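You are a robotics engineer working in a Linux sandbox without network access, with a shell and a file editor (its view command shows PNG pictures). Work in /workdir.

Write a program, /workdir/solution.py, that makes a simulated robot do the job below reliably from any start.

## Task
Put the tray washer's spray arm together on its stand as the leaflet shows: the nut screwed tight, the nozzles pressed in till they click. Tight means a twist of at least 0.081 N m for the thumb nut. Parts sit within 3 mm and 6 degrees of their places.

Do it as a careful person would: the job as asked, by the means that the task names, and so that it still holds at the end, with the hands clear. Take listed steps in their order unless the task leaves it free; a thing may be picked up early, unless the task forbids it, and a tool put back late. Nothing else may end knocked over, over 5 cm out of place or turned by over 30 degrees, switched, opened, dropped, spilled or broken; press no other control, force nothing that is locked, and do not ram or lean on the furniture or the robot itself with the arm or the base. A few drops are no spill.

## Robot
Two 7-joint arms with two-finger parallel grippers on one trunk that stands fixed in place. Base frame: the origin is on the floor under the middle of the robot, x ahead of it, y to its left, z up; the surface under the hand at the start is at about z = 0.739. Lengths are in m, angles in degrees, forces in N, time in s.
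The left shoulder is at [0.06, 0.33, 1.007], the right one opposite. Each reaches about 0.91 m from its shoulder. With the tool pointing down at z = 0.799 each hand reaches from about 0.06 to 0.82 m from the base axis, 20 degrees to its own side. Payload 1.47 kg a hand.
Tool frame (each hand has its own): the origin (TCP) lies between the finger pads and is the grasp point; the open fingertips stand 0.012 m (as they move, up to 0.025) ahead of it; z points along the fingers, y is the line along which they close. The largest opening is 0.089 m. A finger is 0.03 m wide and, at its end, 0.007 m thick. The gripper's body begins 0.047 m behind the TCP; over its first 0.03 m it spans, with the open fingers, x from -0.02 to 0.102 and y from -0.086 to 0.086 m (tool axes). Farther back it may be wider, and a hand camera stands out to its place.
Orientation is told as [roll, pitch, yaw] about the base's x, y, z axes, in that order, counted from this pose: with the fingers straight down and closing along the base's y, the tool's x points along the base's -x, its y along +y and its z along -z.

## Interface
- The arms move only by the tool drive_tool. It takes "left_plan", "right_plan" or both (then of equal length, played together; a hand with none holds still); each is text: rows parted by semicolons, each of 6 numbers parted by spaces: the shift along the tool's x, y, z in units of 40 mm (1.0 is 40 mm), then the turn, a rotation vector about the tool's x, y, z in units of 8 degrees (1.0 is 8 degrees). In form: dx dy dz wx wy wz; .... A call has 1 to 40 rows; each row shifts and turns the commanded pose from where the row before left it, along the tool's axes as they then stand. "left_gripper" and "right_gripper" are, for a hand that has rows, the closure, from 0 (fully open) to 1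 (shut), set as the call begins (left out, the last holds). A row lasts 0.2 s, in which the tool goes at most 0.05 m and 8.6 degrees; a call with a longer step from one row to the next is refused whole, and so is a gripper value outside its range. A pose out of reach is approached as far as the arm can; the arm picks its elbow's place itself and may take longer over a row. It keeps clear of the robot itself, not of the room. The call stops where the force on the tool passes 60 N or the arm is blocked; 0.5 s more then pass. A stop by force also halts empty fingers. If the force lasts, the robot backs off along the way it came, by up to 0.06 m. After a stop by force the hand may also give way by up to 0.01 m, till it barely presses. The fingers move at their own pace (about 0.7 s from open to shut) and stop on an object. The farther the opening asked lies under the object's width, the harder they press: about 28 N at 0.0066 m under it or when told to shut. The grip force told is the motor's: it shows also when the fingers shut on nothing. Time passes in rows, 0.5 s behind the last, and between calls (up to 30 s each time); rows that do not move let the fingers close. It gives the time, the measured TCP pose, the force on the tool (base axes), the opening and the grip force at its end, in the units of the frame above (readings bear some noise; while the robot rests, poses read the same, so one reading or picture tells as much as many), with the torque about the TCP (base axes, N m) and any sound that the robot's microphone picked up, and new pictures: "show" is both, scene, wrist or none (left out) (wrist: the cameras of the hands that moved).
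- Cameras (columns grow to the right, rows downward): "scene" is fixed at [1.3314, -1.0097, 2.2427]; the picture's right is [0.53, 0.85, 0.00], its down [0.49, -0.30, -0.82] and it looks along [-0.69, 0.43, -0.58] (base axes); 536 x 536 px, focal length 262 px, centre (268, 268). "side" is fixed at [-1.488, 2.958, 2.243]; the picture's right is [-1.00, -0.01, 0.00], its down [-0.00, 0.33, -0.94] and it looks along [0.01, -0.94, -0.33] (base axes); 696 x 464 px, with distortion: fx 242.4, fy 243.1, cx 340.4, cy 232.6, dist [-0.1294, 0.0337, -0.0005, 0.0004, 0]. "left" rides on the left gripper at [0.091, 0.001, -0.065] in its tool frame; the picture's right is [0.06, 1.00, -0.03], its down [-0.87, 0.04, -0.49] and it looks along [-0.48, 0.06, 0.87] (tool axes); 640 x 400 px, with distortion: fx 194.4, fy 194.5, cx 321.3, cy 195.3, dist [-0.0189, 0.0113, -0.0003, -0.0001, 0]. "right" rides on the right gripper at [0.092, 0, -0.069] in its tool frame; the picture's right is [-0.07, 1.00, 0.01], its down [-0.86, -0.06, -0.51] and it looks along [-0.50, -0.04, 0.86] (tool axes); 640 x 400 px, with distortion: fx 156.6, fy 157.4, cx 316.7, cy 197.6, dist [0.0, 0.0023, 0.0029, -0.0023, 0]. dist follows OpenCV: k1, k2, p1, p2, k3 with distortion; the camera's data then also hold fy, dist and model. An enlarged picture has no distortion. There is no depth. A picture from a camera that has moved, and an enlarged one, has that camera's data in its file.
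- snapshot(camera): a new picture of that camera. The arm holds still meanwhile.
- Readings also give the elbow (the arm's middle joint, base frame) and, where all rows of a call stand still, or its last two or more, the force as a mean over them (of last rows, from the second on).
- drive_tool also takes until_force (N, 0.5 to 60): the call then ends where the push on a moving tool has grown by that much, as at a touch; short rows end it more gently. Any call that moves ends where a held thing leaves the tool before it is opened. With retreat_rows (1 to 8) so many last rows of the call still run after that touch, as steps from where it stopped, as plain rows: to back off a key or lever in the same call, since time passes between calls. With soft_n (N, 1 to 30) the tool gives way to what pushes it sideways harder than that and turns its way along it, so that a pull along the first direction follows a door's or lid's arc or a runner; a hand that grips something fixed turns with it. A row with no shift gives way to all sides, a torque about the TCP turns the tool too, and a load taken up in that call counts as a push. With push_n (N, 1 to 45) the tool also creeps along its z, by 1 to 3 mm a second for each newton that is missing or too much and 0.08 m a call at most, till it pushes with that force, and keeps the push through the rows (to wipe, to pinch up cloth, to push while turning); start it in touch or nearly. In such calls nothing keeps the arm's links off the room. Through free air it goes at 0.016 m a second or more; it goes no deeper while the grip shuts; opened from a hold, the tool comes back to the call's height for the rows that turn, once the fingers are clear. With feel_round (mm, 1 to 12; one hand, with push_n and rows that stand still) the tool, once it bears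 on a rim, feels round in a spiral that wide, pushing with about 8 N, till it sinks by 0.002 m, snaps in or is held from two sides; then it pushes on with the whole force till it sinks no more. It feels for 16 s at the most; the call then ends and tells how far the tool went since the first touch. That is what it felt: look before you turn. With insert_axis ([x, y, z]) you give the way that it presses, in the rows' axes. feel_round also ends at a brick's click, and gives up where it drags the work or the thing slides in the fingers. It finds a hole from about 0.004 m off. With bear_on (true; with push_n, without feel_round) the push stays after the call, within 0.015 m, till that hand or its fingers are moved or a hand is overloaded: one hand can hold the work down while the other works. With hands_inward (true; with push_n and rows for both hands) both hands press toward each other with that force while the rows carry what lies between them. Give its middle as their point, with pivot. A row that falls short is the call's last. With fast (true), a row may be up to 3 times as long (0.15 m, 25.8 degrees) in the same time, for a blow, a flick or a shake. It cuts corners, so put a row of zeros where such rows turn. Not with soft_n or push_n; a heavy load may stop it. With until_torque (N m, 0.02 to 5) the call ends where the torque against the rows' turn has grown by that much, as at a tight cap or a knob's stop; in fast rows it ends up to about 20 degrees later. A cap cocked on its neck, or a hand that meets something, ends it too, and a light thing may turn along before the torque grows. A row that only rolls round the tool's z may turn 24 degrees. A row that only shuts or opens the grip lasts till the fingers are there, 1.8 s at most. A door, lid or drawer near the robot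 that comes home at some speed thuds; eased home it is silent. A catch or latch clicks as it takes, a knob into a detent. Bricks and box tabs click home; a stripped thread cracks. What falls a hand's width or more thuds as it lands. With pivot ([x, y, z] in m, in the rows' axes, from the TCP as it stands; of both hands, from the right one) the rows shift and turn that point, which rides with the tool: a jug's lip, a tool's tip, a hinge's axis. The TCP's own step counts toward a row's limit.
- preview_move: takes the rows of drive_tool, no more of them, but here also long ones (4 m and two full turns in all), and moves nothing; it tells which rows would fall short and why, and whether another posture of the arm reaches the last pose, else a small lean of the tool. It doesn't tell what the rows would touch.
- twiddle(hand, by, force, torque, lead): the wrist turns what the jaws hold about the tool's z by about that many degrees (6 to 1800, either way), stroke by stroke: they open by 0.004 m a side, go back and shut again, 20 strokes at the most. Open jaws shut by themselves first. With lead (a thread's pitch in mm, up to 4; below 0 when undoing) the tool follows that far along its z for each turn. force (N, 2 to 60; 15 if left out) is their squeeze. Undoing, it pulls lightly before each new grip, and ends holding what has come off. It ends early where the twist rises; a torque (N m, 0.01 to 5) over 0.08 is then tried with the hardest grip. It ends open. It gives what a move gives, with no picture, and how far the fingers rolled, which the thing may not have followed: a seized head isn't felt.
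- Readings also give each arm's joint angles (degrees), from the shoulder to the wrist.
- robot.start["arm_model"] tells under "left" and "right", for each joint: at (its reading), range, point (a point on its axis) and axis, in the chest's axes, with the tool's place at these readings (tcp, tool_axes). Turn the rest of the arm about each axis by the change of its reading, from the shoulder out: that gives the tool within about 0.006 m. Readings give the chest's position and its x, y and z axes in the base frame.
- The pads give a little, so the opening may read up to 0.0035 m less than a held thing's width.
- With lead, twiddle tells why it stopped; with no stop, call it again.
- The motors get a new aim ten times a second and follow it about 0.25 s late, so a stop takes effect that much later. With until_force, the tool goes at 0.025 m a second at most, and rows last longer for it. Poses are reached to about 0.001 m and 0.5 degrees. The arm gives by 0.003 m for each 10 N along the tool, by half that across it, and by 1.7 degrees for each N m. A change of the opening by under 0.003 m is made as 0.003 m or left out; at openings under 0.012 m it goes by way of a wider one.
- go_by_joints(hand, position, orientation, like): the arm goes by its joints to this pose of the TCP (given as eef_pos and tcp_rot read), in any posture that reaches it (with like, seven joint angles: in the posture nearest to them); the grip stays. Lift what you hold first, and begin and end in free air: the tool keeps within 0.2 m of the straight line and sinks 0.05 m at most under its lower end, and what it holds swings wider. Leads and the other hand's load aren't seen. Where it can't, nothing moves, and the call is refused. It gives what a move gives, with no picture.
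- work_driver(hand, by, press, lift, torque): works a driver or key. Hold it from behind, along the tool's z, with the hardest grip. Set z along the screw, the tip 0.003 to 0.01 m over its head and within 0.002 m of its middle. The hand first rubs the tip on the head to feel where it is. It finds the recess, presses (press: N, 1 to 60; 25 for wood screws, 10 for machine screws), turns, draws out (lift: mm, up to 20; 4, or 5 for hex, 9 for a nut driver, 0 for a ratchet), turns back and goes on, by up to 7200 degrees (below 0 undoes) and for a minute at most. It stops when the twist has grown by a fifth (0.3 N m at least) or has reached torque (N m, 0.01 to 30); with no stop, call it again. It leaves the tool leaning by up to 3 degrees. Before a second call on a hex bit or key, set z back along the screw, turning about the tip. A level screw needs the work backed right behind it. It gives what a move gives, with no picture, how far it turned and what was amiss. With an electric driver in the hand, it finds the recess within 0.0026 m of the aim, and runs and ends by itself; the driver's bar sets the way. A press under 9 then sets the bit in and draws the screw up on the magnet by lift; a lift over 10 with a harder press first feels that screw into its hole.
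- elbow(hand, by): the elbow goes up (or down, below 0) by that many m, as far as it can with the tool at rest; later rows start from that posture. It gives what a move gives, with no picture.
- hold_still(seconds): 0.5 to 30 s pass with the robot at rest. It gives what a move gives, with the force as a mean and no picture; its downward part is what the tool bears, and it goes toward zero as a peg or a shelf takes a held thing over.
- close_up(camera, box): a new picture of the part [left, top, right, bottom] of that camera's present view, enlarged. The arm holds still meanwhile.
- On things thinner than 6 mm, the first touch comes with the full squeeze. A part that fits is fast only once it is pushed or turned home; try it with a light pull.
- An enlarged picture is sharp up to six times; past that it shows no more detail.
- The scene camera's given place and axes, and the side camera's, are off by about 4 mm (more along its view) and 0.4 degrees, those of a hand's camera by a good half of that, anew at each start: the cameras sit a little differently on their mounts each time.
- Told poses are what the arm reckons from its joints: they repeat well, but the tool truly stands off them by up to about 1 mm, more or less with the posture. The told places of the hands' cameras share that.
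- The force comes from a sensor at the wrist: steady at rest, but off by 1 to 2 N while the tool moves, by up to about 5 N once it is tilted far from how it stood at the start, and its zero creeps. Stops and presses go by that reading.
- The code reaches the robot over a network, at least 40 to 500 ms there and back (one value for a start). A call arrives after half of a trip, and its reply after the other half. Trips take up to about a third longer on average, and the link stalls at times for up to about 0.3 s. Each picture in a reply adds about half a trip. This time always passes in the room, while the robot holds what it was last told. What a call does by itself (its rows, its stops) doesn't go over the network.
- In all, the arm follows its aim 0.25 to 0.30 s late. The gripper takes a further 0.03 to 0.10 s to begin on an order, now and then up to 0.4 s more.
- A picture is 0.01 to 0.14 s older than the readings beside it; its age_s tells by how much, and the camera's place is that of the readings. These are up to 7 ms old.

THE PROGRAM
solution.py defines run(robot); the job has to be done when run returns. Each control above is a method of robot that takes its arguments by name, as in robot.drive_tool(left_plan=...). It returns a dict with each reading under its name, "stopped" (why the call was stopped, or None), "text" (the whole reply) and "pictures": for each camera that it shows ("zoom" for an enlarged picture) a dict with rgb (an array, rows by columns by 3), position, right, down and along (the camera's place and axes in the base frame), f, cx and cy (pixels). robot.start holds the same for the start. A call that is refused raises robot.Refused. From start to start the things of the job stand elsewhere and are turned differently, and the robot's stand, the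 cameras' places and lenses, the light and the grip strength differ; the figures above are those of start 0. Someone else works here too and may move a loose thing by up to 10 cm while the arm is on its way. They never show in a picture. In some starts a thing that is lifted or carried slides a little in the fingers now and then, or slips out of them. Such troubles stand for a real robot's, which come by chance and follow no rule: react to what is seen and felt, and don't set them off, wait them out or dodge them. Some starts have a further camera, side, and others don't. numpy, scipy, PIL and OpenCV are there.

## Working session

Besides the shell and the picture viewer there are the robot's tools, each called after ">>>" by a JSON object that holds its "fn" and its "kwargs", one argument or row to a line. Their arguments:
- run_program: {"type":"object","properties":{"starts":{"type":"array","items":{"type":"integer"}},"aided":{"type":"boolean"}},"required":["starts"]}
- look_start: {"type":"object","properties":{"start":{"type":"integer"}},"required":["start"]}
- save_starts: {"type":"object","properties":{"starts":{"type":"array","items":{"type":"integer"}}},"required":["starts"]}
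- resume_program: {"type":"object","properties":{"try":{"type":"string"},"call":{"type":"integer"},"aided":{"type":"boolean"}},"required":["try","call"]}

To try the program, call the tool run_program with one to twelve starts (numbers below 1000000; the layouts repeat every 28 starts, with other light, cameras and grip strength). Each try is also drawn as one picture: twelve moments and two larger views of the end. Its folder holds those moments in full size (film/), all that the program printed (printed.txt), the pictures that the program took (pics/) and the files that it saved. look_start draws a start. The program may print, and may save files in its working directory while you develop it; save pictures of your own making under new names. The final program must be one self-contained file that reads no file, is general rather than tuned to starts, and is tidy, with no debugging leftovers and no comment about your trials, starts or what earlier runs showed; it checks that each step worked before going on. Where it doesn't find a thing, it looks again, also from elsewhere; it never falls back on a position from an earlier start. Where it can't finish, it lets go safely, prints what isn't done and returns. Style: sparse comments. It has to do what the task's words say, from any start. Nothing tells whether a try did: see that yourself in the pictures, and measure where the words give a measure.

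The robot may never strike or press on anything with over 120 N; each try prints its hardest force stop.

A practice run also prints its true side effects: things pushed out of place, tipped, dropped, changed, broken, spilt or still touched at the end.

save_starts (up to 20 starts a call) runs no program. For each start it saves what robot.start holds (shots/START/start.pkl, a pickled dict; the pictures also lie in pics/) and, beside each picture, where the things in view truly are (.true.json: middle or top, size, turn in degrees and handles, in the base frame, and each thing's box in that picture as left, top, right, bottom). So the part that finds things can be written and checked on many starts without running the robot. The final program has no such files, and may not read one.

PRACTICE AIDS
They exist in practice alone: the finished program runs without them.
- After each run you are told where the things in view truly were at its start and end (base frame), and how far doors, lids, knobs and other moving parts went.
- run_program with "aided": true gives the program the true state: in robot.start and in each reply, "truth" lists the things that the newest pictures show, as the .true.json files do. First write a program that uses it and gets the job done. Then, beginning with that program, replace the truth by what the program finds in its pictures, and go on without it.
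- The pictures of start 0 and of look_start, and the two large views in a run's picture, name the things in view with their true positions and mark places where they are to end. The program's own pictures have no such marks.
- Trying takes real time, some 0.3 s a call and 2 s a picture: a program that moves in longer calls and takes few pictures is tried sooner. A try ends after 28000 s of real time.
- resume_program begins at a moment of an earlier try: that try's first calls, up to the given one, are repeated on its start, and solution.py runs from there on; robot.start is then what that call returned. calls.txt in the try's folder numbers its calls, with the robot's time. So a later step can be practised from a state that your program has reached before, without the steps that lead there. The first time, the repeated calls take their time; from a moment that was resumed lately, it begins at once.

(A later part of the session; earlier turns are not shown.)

```bash
cd /workdir && cat /tmp/plan2.txt | tail -30; wc -l src/*.py
```

```text
bash: line 415: setsid: command not found
   115 src/a_geom.py
    60 src/b_kin.py
   116 src/c_view.py
    56 src/d_fit.py
   164 src/e_parts.py
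   121 src/f_find.py
    92 src/g_leaflet.py
   281 src/h_hand.py
   325 src/i_bench.py
   415 src/j_fetch.py
   348 src/k_job.py
  2093 total
```

```bash
cd /workdir && cat src/i_bench.py src/j_fetch.py
```

```text
# ---------------------------------------------------------------- the workplace

NOMINAL_TABLE = 0.739
SURVEY_HEIGHT = 1.15
BERTH = 0.015
COUNTS = {"bar": 1, "yellow": 1, "green": 1, "red": 2, "blue": 4, "black": 1}


class Bench:
    """What stands where, and the ways of looking for it."""

    def __init__(self, robot):
        self.rig = Rig(robot)
        self.hands = [Hand(self.rig, name) for name in HANDS]
        self.table, self.scale = NOMINAL_TABLE, 1.0
        self.leaflet = self.stand = None
        self.clutter, self.berth = [], BERTH
        self.loose, self.mounted, self.vacated = [], [], []
        self.failed, self.mistaken = [], []
        self.last_goal = (self.hands[0], self.hands[0].pose)

    def other(self, hand):
        return self.hands[hand is self.hands[0]]

    def in_holder(self, part):
        return part.kind == "nozzle" and part.upright and 0.003 < part.foot[2] - self.table < 0.01

    def obstacles(self, *ignored):
        solids = [balls(self.clutter, 0.004 + self.berth), balls([0, 0, 1], 0.05)]
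        if self.leaflet:
            solids.append(balls(self.leaflet.solid(0.011), 0.011 + self.berth))
        if not any(map(self.in_holder, ignored)):
            solids += [balls(part.at(circle(15, 1, 8)[0]), 0.01)
                       for part in filter(self.in_holder, self.loose + self.vacated)]
        return np.vstack(solids + [part.solid() for part in [self.stand] + self.loose + self.mounted
                                   if part and part not in ignored])

    def travel(self, hand, pose):
        hand.travel(pose, np.vstack([self.obstacles(), self.other(hand).solid()]), self.table)

    def park(self, hand):
        home = np.array([0.52, 0.55 * hand.side, 1.12])
        if norm(hand.pose[0] - home) > 0.02:
            self.travel(hand, (home, tool_axes(180 + 25 * hand.side)))

    def bring(self, hand, pose):
        self.last_goal = (hand, pose)
        self.park(self.other(hand))
        self.travel(hand, pose)

    def best_pose(self, options):
        """The easiest of (cost, (hand, poses)) for an open, empty hand."""
        obstacles = self.obstacles()
        _, best = cheapest(options, lambda option: option[0].strain(option[1], obstacles, self.table, WIDEST))
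        if best is None:
            raise Trouble("no hand reaches a place to look from")
        return best

    def misgiving(self, hand, pose):
        """A cost for a pose like those from which this step has failed."""
        return 1.5 * sum(hand is tried and norm((pose[0] - p)[:2]) < 0.03 and angle_between(pose[1][:, 0], R[:, 0]) < 40
                         for tried, (p, R) in self.failed)

    def screened(self, hand, pose, point):
        """Whether the stand or what it carries hides the point from the camera at this pose."""
        solid = np.vstack([part.solid() for part in [self.stand] + self.mounted])
        solid = solid[solid[:, 2] > point[2] + 0.02]
        return (cdist(np.linspace(point, hand.camera(pose).origin, 30), solid[:, :3]) < solid[:, 3] + 0.008).any()

    def go_and_look(self, point, avoid=()):
        """Brings a hand to look down on the point, apart from the camera places to avoid; gives that hand."""
        options = []
        for hand in [hand for hand in self.hands if hand.held] or self.hands:
            for yaw, lean in itertools.product(range(0, 360, 20), (0, -15, -30, -45)):
                pose = (point + UP * 0.085, tool_axes(yaw, lean))
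                again = sum(norm(hand.camera(pose).origin - place) < 0.1 for place in avoid)
                doubts = 5 * again + 6 * self.screened(hand, pose, point) + self.misgiving(hand, pose)
                options.append((hand.effort(pose) - lean / 15 + doubts, (hand, [pose])))
        hand, (pose,) = self.best_pose(options)
        if not hand.held and hand.opening < 0.04:
            hand.grip(0.045)
        self.bring(hand, pose)
        return hand

    def unblocked(self, view, hand=None, parts=()):
        """The view less what the leaflet, the hand's load and these parts cover."""
        load = [hand.holding()] if hand and hand.held else []
        return view.without(np.vstack([self.leaflet.at(grid(*[np.linspace(0, 1, 12)] * 2)), self.leaflet.heel]),
                            *[part.skin(2) for part in load + list(parts)])

    # ---- the first look round

    def survey(self, variant=0):
        views = []
        x, y, yaw = ((0.5, 0.23, 0), (0.58, 0.3, 35), (0.54, 0.42, 60))[variant % 3]
        for hand in self.hands:
            for turned, lean in ((5, -10), (5, 20), (180, 10), (240, 10)):
                pose = (np.array([x, y * hand.side, SURVEY_HEIGHT]), tool_axes((yaw + turned) * hand.side, lean))
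                hand.travel(pose, np.vstack([self.obstacles(), self.other(hand).solid()]), self.table)
                if not hand.mount_error.any() and not hand.held:
                    hand.calibrate()
                views.append(hand.look())
                if lean == 20:
                    views.append(hand.look(grid([0.62, 0.95], [-0.2 * hand.side, 0.45 * hand.side], [self.table])))
        return views

    def explore(self):
        for hand in self.hands:
            hand.grip(WIDEST)
            hand.shift(UP * (SURVEY_HEIGHT - hand.pose[0][2]), 0.04)
        views = []
        for variant in range(3):
            views += self.survey(variant)
            self.leaflet = Leaflet.spot(views, self.table)
            clear = [self.unblocked(view) for view in views] if self.leaflet else []
            stands = spot_stands(clear, self.table) if clear else []
            if stands:
                break
        else:
            raise Trouble("the leaflet or the stand was not found")
        self.stand, _ = fit_part(clear, Part("stand", stands[0][1], 1.0), np.eye(3) * 0.014, growth=0.06)
        self.table = self.stand.foot[2]
        self.clutter = spot_clutter(clear, self.table)
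        self.measure_stand()
        self.leaflet, _ = Leaflet(*self.leaflet.pose, self.table).fitted(views, 0.008)
        self.take_stock(clear, Area(), COUNTS)

    def measure_stand(self):
        """Two pictures from different distances give the stand's place, the parts' scale and the table's height."""
        tried = []
        for _ in range(4):
            options = []
            for hand, yaw, lean, back in itertools.product(self.hands, range(0, 360, 20), (0, -15, 15), (0, 0.06)):
                near = (self.stand.top + UP * 0.055, tool_axes(yaw, lean))
                far = (near[0] + UP * 0.13 - heading(bearing(near[0] - hand.arm.shoulder)) * back, near[1])
                again = sum(norm(hand.camera(near).origin - place) < 0.08 for place in tried)
                options.append((hand.effort(far) + abs(lean) / 15 + 5 * back + 5 * again, (hand, [far, near])))
            hand, poses = self.best_pose(options)
            views = []
            for pose in poses:
                self.bring(hand, pose)
                views.append(hand.look(self.stand.skin(12)))
            tried.append(views[1].origin)
            stands, qualities = zip(*[fit_part([view], self.stand, np.eye(3) * 0.012) for view in views])
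            far, near = (fit_part([view], stand, np.eye(3) * 0.003)[0].foot - view.origin
                         for view, stand in zip(views, stands))
            growth = norm(views[0].origin - views[1].origin) / norm(far - near)
            if min(qualities) > 0.33 and abs(growth - 1) < 0.04:
                self.stand = Part("stand", views[1].origin + near * growth, self.stand.scale * growth)
                self.table, self.scale = self.stand.foot[2], self.stand.scale
                return
            self.seek_stand(hand)
        raise Trouble("the stand could not be measured")

    def read_leaflet(self):
        marks, sightings = self.leaflet.at(Leaflet.TELLING), []
        for _ in range(5):
            options = []
            for hand, lean, (out, aside, z) in itertools.product(self.hands, range(-15, 46, 10), grid(
                    np.arange(-0.05, 0.3, 0.05), [-0.4, -0.2, 0, 0.2, 0.4], [0.24, 0.3, 0.36, 0.42])):
                p = self.leaflet.foot + self.leaflet.front * out + self.leaflet.across * aside + UP * z
                pose = (p, tool_axes(bearing(self.leaflet.at([0.6, 0]) - p), lean))
                camera = hand.camera(pose)
                rays = marks - camera.origin
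                hidden = ~camera.frames(marks, 8) | (rays @ pose[1] @ [1, 0, 0.9] < 0)
                detail = (-unit(rays) @ self.leaflet.normal / np.linalg.norm(rays, axis=1)).min()
                again = sum(norm(camera.origin - view.origin) < 0.1 for _, view in sightings)
                options.append((hand.effort(pose) + 8 / max(detail, 0.1) + 6 * hidden.sum() + 4 * again, (hand, [pose])))
            hand, (pose,) = self.best_pose(options)
            self.bring(hand, pose)
            view = hand.look(self.leaflet.at(grid([-0.03, 1.03], [0.03, 1.03])))
            sightings.append((self.leaflet.fitted([view], 0.008)[0], view))
            reading = Leaflet.read(sightings) or Leaflet.read(sightings[-1:])
            if reading:
                return reading
        raise Trouble("the leaflet could not be read")

    # ---- the stand and what it carries

    def on_stand(self, kind):
        return next(part for part in self.mounted if part.kind == kind)

    def note_stand(self, place, turned=0.0):
        """Notes that the stand has slid to this place and that what it carries has turned."""
        shift = at_height(place - self.stand.foot, 0)
        self.mounted = [part.moved(shift, turn(UP, turned), self.stand.foot) for part in self.mounted]
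        self.stand = self.stand.moved(shift)

    def sight_stand(self, hand):
        """Measures the stand's place anew; gives how much higher than noted this hand's camera shows it."""
        view = self.unblocked(hand.look(self.stand.skin(6)), hand, self.mounted)
        rough, _ = fit_part([view], self.stand, level(0.016))
        seen, quality = best_fit(fit_part([view], guess, np.eye(3) * 0.004) for guess in (self.stand, rough))
        if quality > 0.36:
            self.note_stand(seen.foot)
            return seen.foot[2] - self.stand.foot[2]
        self.seek_stand(hand)
        raise Trouble("the stand is not where it was")

    def seek_stand(self, hand):
        """Looks for the stand from where this hand is, then from all round."""
        def spotted(views):
            seen, quality = best_fit(fit_part(views, Part("stand", place, self.stand.scale), level(0.025))
                                     for _, place in spot_stands(views, self.table))
            return seen if quality > 0.3 else None

        seen = spotted([self.unblocked(hand.look(), hand)]) or spotted([self.unblocked(view) for view in self.survey()])
        if seen:
            self.note_stand(seen.foot)

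    def centred(self, part):
        return part.moved(at_height(self.stand.foot - part.foot, 0))

    def aim_at_spindle(self, hand, seat):
        rise = self.sight_stand(hand)
        return self.centred(seat).moved(UP * rise)

    def note_bar(self, bar):
        self.note_stand(self.stand.foot, bearing(bar.axes[:, 0] @ self.on_stand("bar").axes))

    def sight_bar(self, hand, bar):
        """The bar on the spindle, however it has turned; None if it is not seen there."""
        view = self.unblocked(hand.look(bar.skin(30)), hand, self.mounted[2:])
        best = (None, 0.36)
        for yaw in sorted(range(-80, 91, 10), key=abs):
            if best[1] < 0.5:
                best = best_fit([best, fit_part([view], bar.moved(rotation=turn(UP, yaw)), np.eye(3) * 0.003, [UP * 0.1])])
        return best[0]

    def find_bar(self, hand=None):
        """Measures how the bar stands, from where this hand is or else from over the stand; gives the hand."""
        seen = hand and self.sight_bar(hand, self.on_stand("bar"))
        if not seen:
            hand = self.go_and_look(self.stand.top)
            seen = self.sight_bar(hand, self.aim_at_spindle(hand, self.on_stand("bar")))
        if not seen:
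            raise Trouble("the bar is not seen on its stand")
        self.note_bar(seen)
        return hand

    # ---- loose parts

    def lying_at(self, name, place):
        return Part(name, at_height(place, self.table + (KIND[name] == "nozzle") * HOLDER_FLOOR * MM), self.scale)

    def take_stock(self, views, area, names):
        """Notes anew where these loose parts lie, as far as the pictures show them."""
        for name in names:
            count = COUNTS[name] - sum(part.name == name for part in self.mounted)
            sample = self.lying_at(name, (0, 0))
            if name == "bar":
                score, place, yaw = spot_bar(views, area, sample.top[2], self.scale)
                found = [self.lying_at(name, place).moved(rotation=turn(UP, yaw))] if score > 0.35 else []
            else:
                ruled_out = [part for part in self.mistaken if part.name == name] \
                    + [part for part in self.loose if part.kind != sample.kind]
                found = [self.lying_at(name, place)
                         for _, place in spot_parts(views, area, name, sample.top[2] - sample.height / 3)
                         if all(norm((part.middle - place)[:2]) > 0.017 for part in ruled_out)]
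            if found:
                self.loose = [part for part in self.loose if part.name != name] + found[:count]

    def look_closely(self, hand, part):
        """An enlarged picture of a small part, less the mounted parts of its colour."""
        return hand.look(part.skin(24)).without(*[twin.skin(2) for twin in self.mounted if twin.name == part.name])

    def sight(self, hand, part):
        """The part as a picture shows it near its noted place, or None."""
        if part.kind == "bar":
            view = hand.look()
            seen, quality = best_fit(fit_part([view], part.moved(part.at([x, 0, 0]) - part.foot), level(0.012), [UP * 0.07])
                                     for x in (0,) + SOCKETS[1:-1])
            return seen if quality > 0.36 else None
        view = self.look_closely(hand, part)
        body = part.top - part.axes[:, 2] * part.height / 3
        blobs = spot_parts([view], Area(body, 0.035, 0.001), part.name, body[2])
        fits = [fit_part([view], part.moved(place - body), level(0.007), [] if part.upright else [UP * 0.2],
                         above=STEM - 0.1 if part.kind == "nozzle" and part.upright else -1)
                for place in [body] + [place for _, place in blobs[:3]]]
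        return best_fit((seen, quality - 5 * norm(seen.foot - part.foot))
                        for seen, quality in fits if quality > 0.3 and coloured(view, seen))[0]

    def examine(self, guess):
        """The small part near this guess, however it lies and on whatever, as seen from two sides; or None."""
        views = []
        for _ in range(2):
            hand = self.go_and_look(guess.middle + UP * 0.013, [view.origin for view in views])
< truncated lines 290-452 >
...5, 140), (0, 180), (0, -15, -30, -45))],
            lambda grasp: self.hand.strain([raised(self.pose(share, grasp), by) for by in (0, HOVER) for share in (0, 1, 0.5)],
                                           obstacles, table, self.opening))
        return cost

    def path(self):
        return [raised(self.pose(share, self.grasp), 0.001 * (share > 0)) for share in np.linspace(0, 1, 16)]


class Fetcher(Bench):
    def entry(self, seat):
        """How far over its seat a part begins to go in."""
        return STEM * MM * self.scale if seat.kind == "nozzle" else self.stand.top[2] - seat.foot[2]

    def over(self, seat, pose):
        """The pose from which to look at a seat: a leaning hand stands aside, so that its load does not hide it."""
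        p, R = raised(pose, self.entry(seat) + 0.024)
        return p - at_height(R[:, 2], 0) * 0.04 * (R[2, 0] > 0), R

    def choose_setting(self, hand, held, seats):
        """The easiest (cost, (seat, pose)) among (cost, seat) for the held part."""
        nozzle = held.kind == "nozzle"
        obstacles = self.obstacles(*[part for part in [self.stand] + self.mounted if not nozzle or part.kind == "bar"])
        options = []
        for cost, seat in seats:
            for yaw in yaws(seat):
                pose = set_pose(held, seat.foot, yaw)
                options.append((cost + hand.effort(pose) / 2 + self.misgiving(hand, pose), (seat, pose)))
        return cheapest(options, lambda option: hand.strain(
            [self.over(*option), option[1]], obstacles, self.table, held.width + PLAY, held))

    def grasp_strain(self, hand, part, pose, obstacles):
        hover = raised(pose, HOVER)
        return (self.misgiving(hand, pose) + 6 * self.screened(hand, hover, part.middle)
                + hand.strain([pose, hover], obstacles, self.table, part.span(pose) + PLAY))

    def choose_grasp(self, part, seats, obstacles, settings):
        """The easiest (cost, (hand, pose)) that also lets the hand set a standing part on one of its seats."""
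        def strain(option):
            hand, pose = option
            cost, lean = self.grasp_strain(hand, part, pose, obstacles), round(pose[1][2, 0], 2)
            if cost == np.inf or not part.upright:
                return cost
            if (hand, lean) not in settings:
                settings[hand, lean] = self.choose_setting(hand, part.carried(pose, ORIGIN), seats)[0]
            return cost + settings[hand, lean]

        grasps = [(max(-lean / 7, lean ** 2 / 90), grasp_pose(part, yaw, lean))
                  for yaw in yaws(part) for lean in GRASP_LEANS] if part.upright else fallen_grasps(part)
        return cheapest([(cost + hand.effort(pose) / 2, (hand, pose)) for cost, pose in grasps for hand in self.hands],
                        strain)

    def fetch(self, name, seats):
        """Finds a loose part for one of seats(), stands it up if need be and lifts it; gives the hand that holds it."""
        searches = 0
        for _ in range(24):
            for hand in self.hands:
                if hand.held:
                    return hand
            parts = [part for part in self.lying(name) if part.foot[2] > self.table + 0.04] or self.lying(name)
            if not parts:
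                if searches == 3:
                    raise Missing(f"the {self.lying_at(name, UP)} was not found")
                self.search(name, searches)
                searches += 1
                continue
            self.uncover()
            settings = {}
            (cost, choice), part = min(((self.choose_grasp(part, seats(), self.obstacles(part), settings), part)
                                        for part in parts), key=lambda pair: pair[0][0])
            slide = part.kind == "bar" and self.plan_slide(part, seats(), cost, settings)
            if slide:
                self.draw_in(slide)
            elif choice:
                self.take(part, *choice)
            elif self.really_there(part):
                if self.berth < 0.001:
                    raise Trouble(f"no hand can take the {part}")
                self.berth -= BERTH / 3
        raise Trouble(f"the {self.lying_at(name, UP)} could not be picked up")

    def search(self, name, variant):
        for hand in self.hands:
            hand.grip(WIDEST)
        views = [self.unblocked(view, None, self.mounted) for view in self.survey(variant)]
        self.mistaken = []
        for _ in range(3):
            self.take_stock(views, Area(), [name])
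            self.uncover()
            guesses = self.lying(name) * (name != "bar")
            self.loose = [part for part in self.loose if part not in guesses]
            self.mistaken += guesses
            for guess in guesses:
                with suppress(Trouble):
                    self.note_loose(self.examine(guess))
            if self.lying(name):
                break
        self.mistaken = []

    def really_there(self, part):
        try:
            hand = self.go_and_look(part.top)
        except Trouble:
            self.mistaken.append(part)
            self.loose.remove(part)
            return False
        return bool(self.confirm(hand, part))

    def take(self, part, hand, pose):
        hand.grip(part.span(pose) + PLAY)
        self.bring(hand, raised(pose, HOVER))
        seen = self.confirm(hand, part)
        if seen:
            turned = seen.axes @ part.axes.T
            self.close_on(hand, seen, (seen.middle + turned @ (pose[0] - part.middle), turned @ pose[1]))
            if not seen.upright:
                self.check_grip(hand)
                self.put_down(hand)

    def close_on(self, hand, part, pose):
        hand.settle(raised(pose, 0.03), 0.001)
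        if hand.shift(pose[0] - hand.pose[0], 0.004, until_force=6)["stopped"]:
            hand.shift(UP * 0.002)
        if hand.pose[0][2] < pose[0][2] + 0.005:
            hand.grip(0)
        if not -0.008 < hand.opening - part.span(pose) < 0.002:
            hand.grip(part.span(pose) + PLAY)
            hand.shift(UP * HOVER)
            if self.failed:
                self.loose.remove(part)
                self.note_loose(part.kind != "bar" and self.examine(part))
            raise Trouble(f"the fingers missed the {part}")
        p, R = hand.pose
        self.loose.remove(part)
        self.vacated.append(part)
        hand.hold(part.moved(R[:, 1] * ((p - part.middle) @ R[:, 1]),
                             turn(UP, wrap(tool_yaw((p, R)) - bearing(part.axes[:, 0]), 180) * part.upright)))
        hand.shift(UP * HOVER, 0.008)

    def check_grip(self, hand):
        """Measures how the part sits in the fingers, where it may have slid."""
        p, R = hand.pose
        part, pads = hand.holding(), p + R[:, 2] * 0.017
        near = part.at(grid([-60, 110], [-25, 25], [20]) * [np.sign(part.axes[:, 0] @ R[:, 0]), 1, 1])
        view = hand.look(near if part.kind == "bar" else part.skin(9))
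        fits = [fit_part([view], part, [R[:, 0] * reach, R[:, 1] * 0.001, R[:, 2] * reach], turns, about=pads)
                for reach, turns in ((0.003, []), (0.008, [R[:, 1] * 0.25]))]
        seen, quality = fits[fits[1][1] > fits[0][1] + 0.04]
        if quality > 0.25:
            hand.hold(seen)

    def plan_slide(self, bar, seats, cost_now, settings):
        """A nudge or drag that makes the bar easier to take than it is now, or None."""
        def remoteness(moved):
            return 60 * max(0.0, min(norm((moved.foot - hand.arm.shoulder)[:2]) for hand in self.hands) - 0.7)

        def strain(slide):
            gap = min(part_gap(slide.bar_at(t), obstacles) for t in (0.25, 0.5, 0.75, 1, 1.1))
            cost = np.inf if gap < least_gap else slide.plan(obstacles, self.table) + 3 * ramp(gap, 0.03, 0)
            if cost == np.inf:
                return cost
            moved = slide.bar_at(1)
            return cost + min(self.choose_grasp(moved, seats, obstacles, settings)[0], 12 + remoteness(moved))

        if cost_now < 4:
            return None
        obstacles = self.obstacles(bar)
        least_gap = min(0.003, part_gap(bar, obstacles) - 0.001)
        nudges = [(degrees / 30 + 60 / abs(along), Nudge(hand, bar, along, degrees)) for hand in self.hands
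                  for along in (-140, -100, -55, 55, 100, 140) for degrees in (8, 15, 22, 30, 38, 46)]
        drags = [(2 + 5 * length, Drag(hand, bar, way, length)) for hand in self.hands
                 for way in range(0, 360, 30) for length in (0.03, 0.06, 0.1, 0.15)]
        cost, slide = cheapest(nudges + drags, strain)
        return slide if cost < cost_now + 1 else None

    def draw_in(self, slide):
        hand = slide.hand
        hand.grip(slide.opening)
        self.bring(hand, raised(slide.path()[0], HOVER))
        slide.bar = self.confirm(hand, slide.bar)
        if slide.bar:
            path = slide.path()
            hand.settle(raised(path[0], 0.025), 0.002)
            blocked = hand.shift(path[0][0] - hand.pose[0], 0.004, until_force=6)["stopped"]
            if not blocked:
                hand.grip(0)
                blocked = hand.drive(hand.rows(path[1:]), until_force=12)["stopped"]
                hand.grip(slide.opening)
            hand.shift(UP * HOVER)
            self.look_round(hand, slide.bar)
            if blocked:
                raise Trouble("the bar could not be drawn nearer")

    def awkwardness(self, bar):
        """A cost for the bar pointing so on its stand: for the room it leaves, the parts it covers and its reach."""
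        def reach(point):
            nozzle = Part("red", point, self.scale)
            return cheapest([(-lean / 10, grasp_pose(nozzle, yaw, lean))
                             for yaw in range(0, 360, 30) for lean in (0, -10, -20, -30, -40)],
                            lambda pose: hand.strain([pose], fixed, self.table, 0.03))[0]

        waiting = [part for part in self.loose if part.kind != "bar" and part.foot[2] < bar.foot[2]]
        nozzles = [part.foot for part in waiting if part.kind == "nozzle"] or [self.stand.foot]
        hand = min(self.hands, key=lambda hand: norm(np.median(nozzles, 0) - hand.arm.shoulder))
        fixed = self.obstacles(self.stand, *self.mounted, *self.loose)
        gap = part_gap(bar, fixed)
        if gap <= 0:
            return np.inf
        shade = part_gap(bar, balls([at_height(part.middle, bar.middle[2]) for part in waiting], 0.0))
        return (4 * ramp(gap, 0.05, 0) + 8 * ramp(shade, 0.07, 0.02) + 8 * (shade < 0.02)
                + min(8, max(reach(bar.at([x, 0, STEM])) for x in SOCKETS[::5])))

    def plan_bar_turn(self, bar):
        """A hand, its pose astride the mounted bar and a turn that leaves the bar much less awkward; or None."""
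        def strain(option):
            hand, pose, degrees = option
            path = [swung(pose, bar.foot, angle) for angle in np.linspace(degrees, 0, 4)]
            return (hand.strain([pose, raised(pose, HOVER)], at_rest, self.table, bar.width + PLAY)
                    + hand.strain([raised(path[0], HOVER)] + path, fixed, self.table, bar.width + PLAY)) / 2

        now, options = self.awkwardness(bar), []
        for sense in (-1, 1) if now > 4 else ():
            for degrees in sense * np.arange(10, 91, 10):
                cost = self.awkwardness(bar.moved(rotation=turn(UP, degrees))) + abs(degrees) / 60
                if cost == np.inf:
                    break
                for hand, (along, yaw, lean) in itertools.product(
                        self.hands, grid((-119, -72, 72, 119), (0, 180), (0, -15, -30)) if cost < now - 4 else []):
                    pose = astride(bar, along, yaw, lean)
                    options.append((cost + hand.effort(pose) / 4 - lean / 30 + self.misgiving(hand, pose),
                                    (hand, pose, degrees)))
        at_rest, fixed = self.obstacles(bar), self.obstacles(self.stand, *self.mounted)
        return cheapest(options, strain)[1]

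    def uncover(self):
        """Turns the mounted bar off loose parts that lie under it, or back into easy reach."""
        plan = len(self.mounted) > 1 and self.plan_bar_turn(self.on_stand("bar"))
        if not plan:
            return
        (hand, pose, degrees), bar = plan, self.on_stand("bar")
        hand.grip(bar.width + PLAY)
        self.bring(hand, raised(pose, HOVER))
        seen = self.sight_bar(hand, bar)
        if not seen or angle_between(seen.axes[:, 0], bar.axes[:, 0]) > 10:
            self.find_bar()
            return
        pose = swung(pose, bar.foot, bearing(seen.axes[:, 0] @ bar.axes))
        hand.settle(raised(pose, 0.04), 0.002)
        if not hand.shift(pose[0] - hand.pose[0], 0.004, until_force=4)["stopped"]:
            hand.swing(bar.foot, degrees + 4 * np.sign(degrees), 2.5, until_force=4)
        hand.shift(UP * HOVER)
        self.note_bar(seen.moved(rotation=turn(UP, tool_yaw(hand.pose) - tool_yaw(pose))))
        self.find_bar(hand)

    def let_go(self, hand, rise):
        hand.grip(hand.opening + PLAY)
        hand.shift(UP * rise, 0.015)

    def table_places(self):
        """Points that are surely on the table, since they lie between things that stand or stood on it."""
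        known = [self.stand.foot, *self.leaflet.at([[0, 1], [1, 1]])]
        for part in self.vacated + self.loose:
            known += list(part.at(grid([-150, 150] if part.kind == "bar" else [0], [0], [0])))
        middles = [at_height(a + b, 0) / 2 for a, b in itertools.combinations_with_replacement(known, 2)]
        return np.unique(np.round(np.array(middles) / 0.06), axis=0) * 0.06 + UP * self.table

    def put_down(self, hand):
        """Rests the held part on the table where it is easy to take again."""
        def strain(pose):
            cost = hand.strain([pose, raised(pose, HOVER)], obstacles, self.table, hand.opening + PLAY, hand.held)
            rested = hand.held.carried(ORIGIN, pose)
            if cost == np.inf or abs(rested.axes[2, 2]) > 0.5:
                return cost
            retake = corner_pose(at_height(rested.middle, self.table + 0.002), bearing(rested.axes[:, 2]), -60)
            return cost + min(12, *[self.grasp_strain(other, rested, retake, obstacles) for other in self.hands])

        obstacles = self.obstacles()
        poses = [rest_pose(hand.held, place, yaw, -np.degrees(np.arcsin(hand.pose[1][2, 0])))
                 for place in self.table_places() for yaw in range(0, 360, 30)]
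        _, pose = cheapest([(hand.effort(pose) + 3 * ramp(norm(pose[0] - hand.arm.shoulder), 0.65, 0.85), pose)
                            for pose in poses], strain)
        if pose is None:
            raise Trouble(f"there is no place to put the {hand.held} down")
        self.bring(hand, raised(pose, HOVER))
        hand.settle(raised(pose, 0.008), 0.002)
        hand.shift(-UP * 0.016, 0.001, until_force=3)
        rested = hand.held.carried(ORIGIN, pose)
        self.let_go(hand, HOVER)
        self.note_loose(rested if rested.kind == "bar" else self.examine(rested))
```

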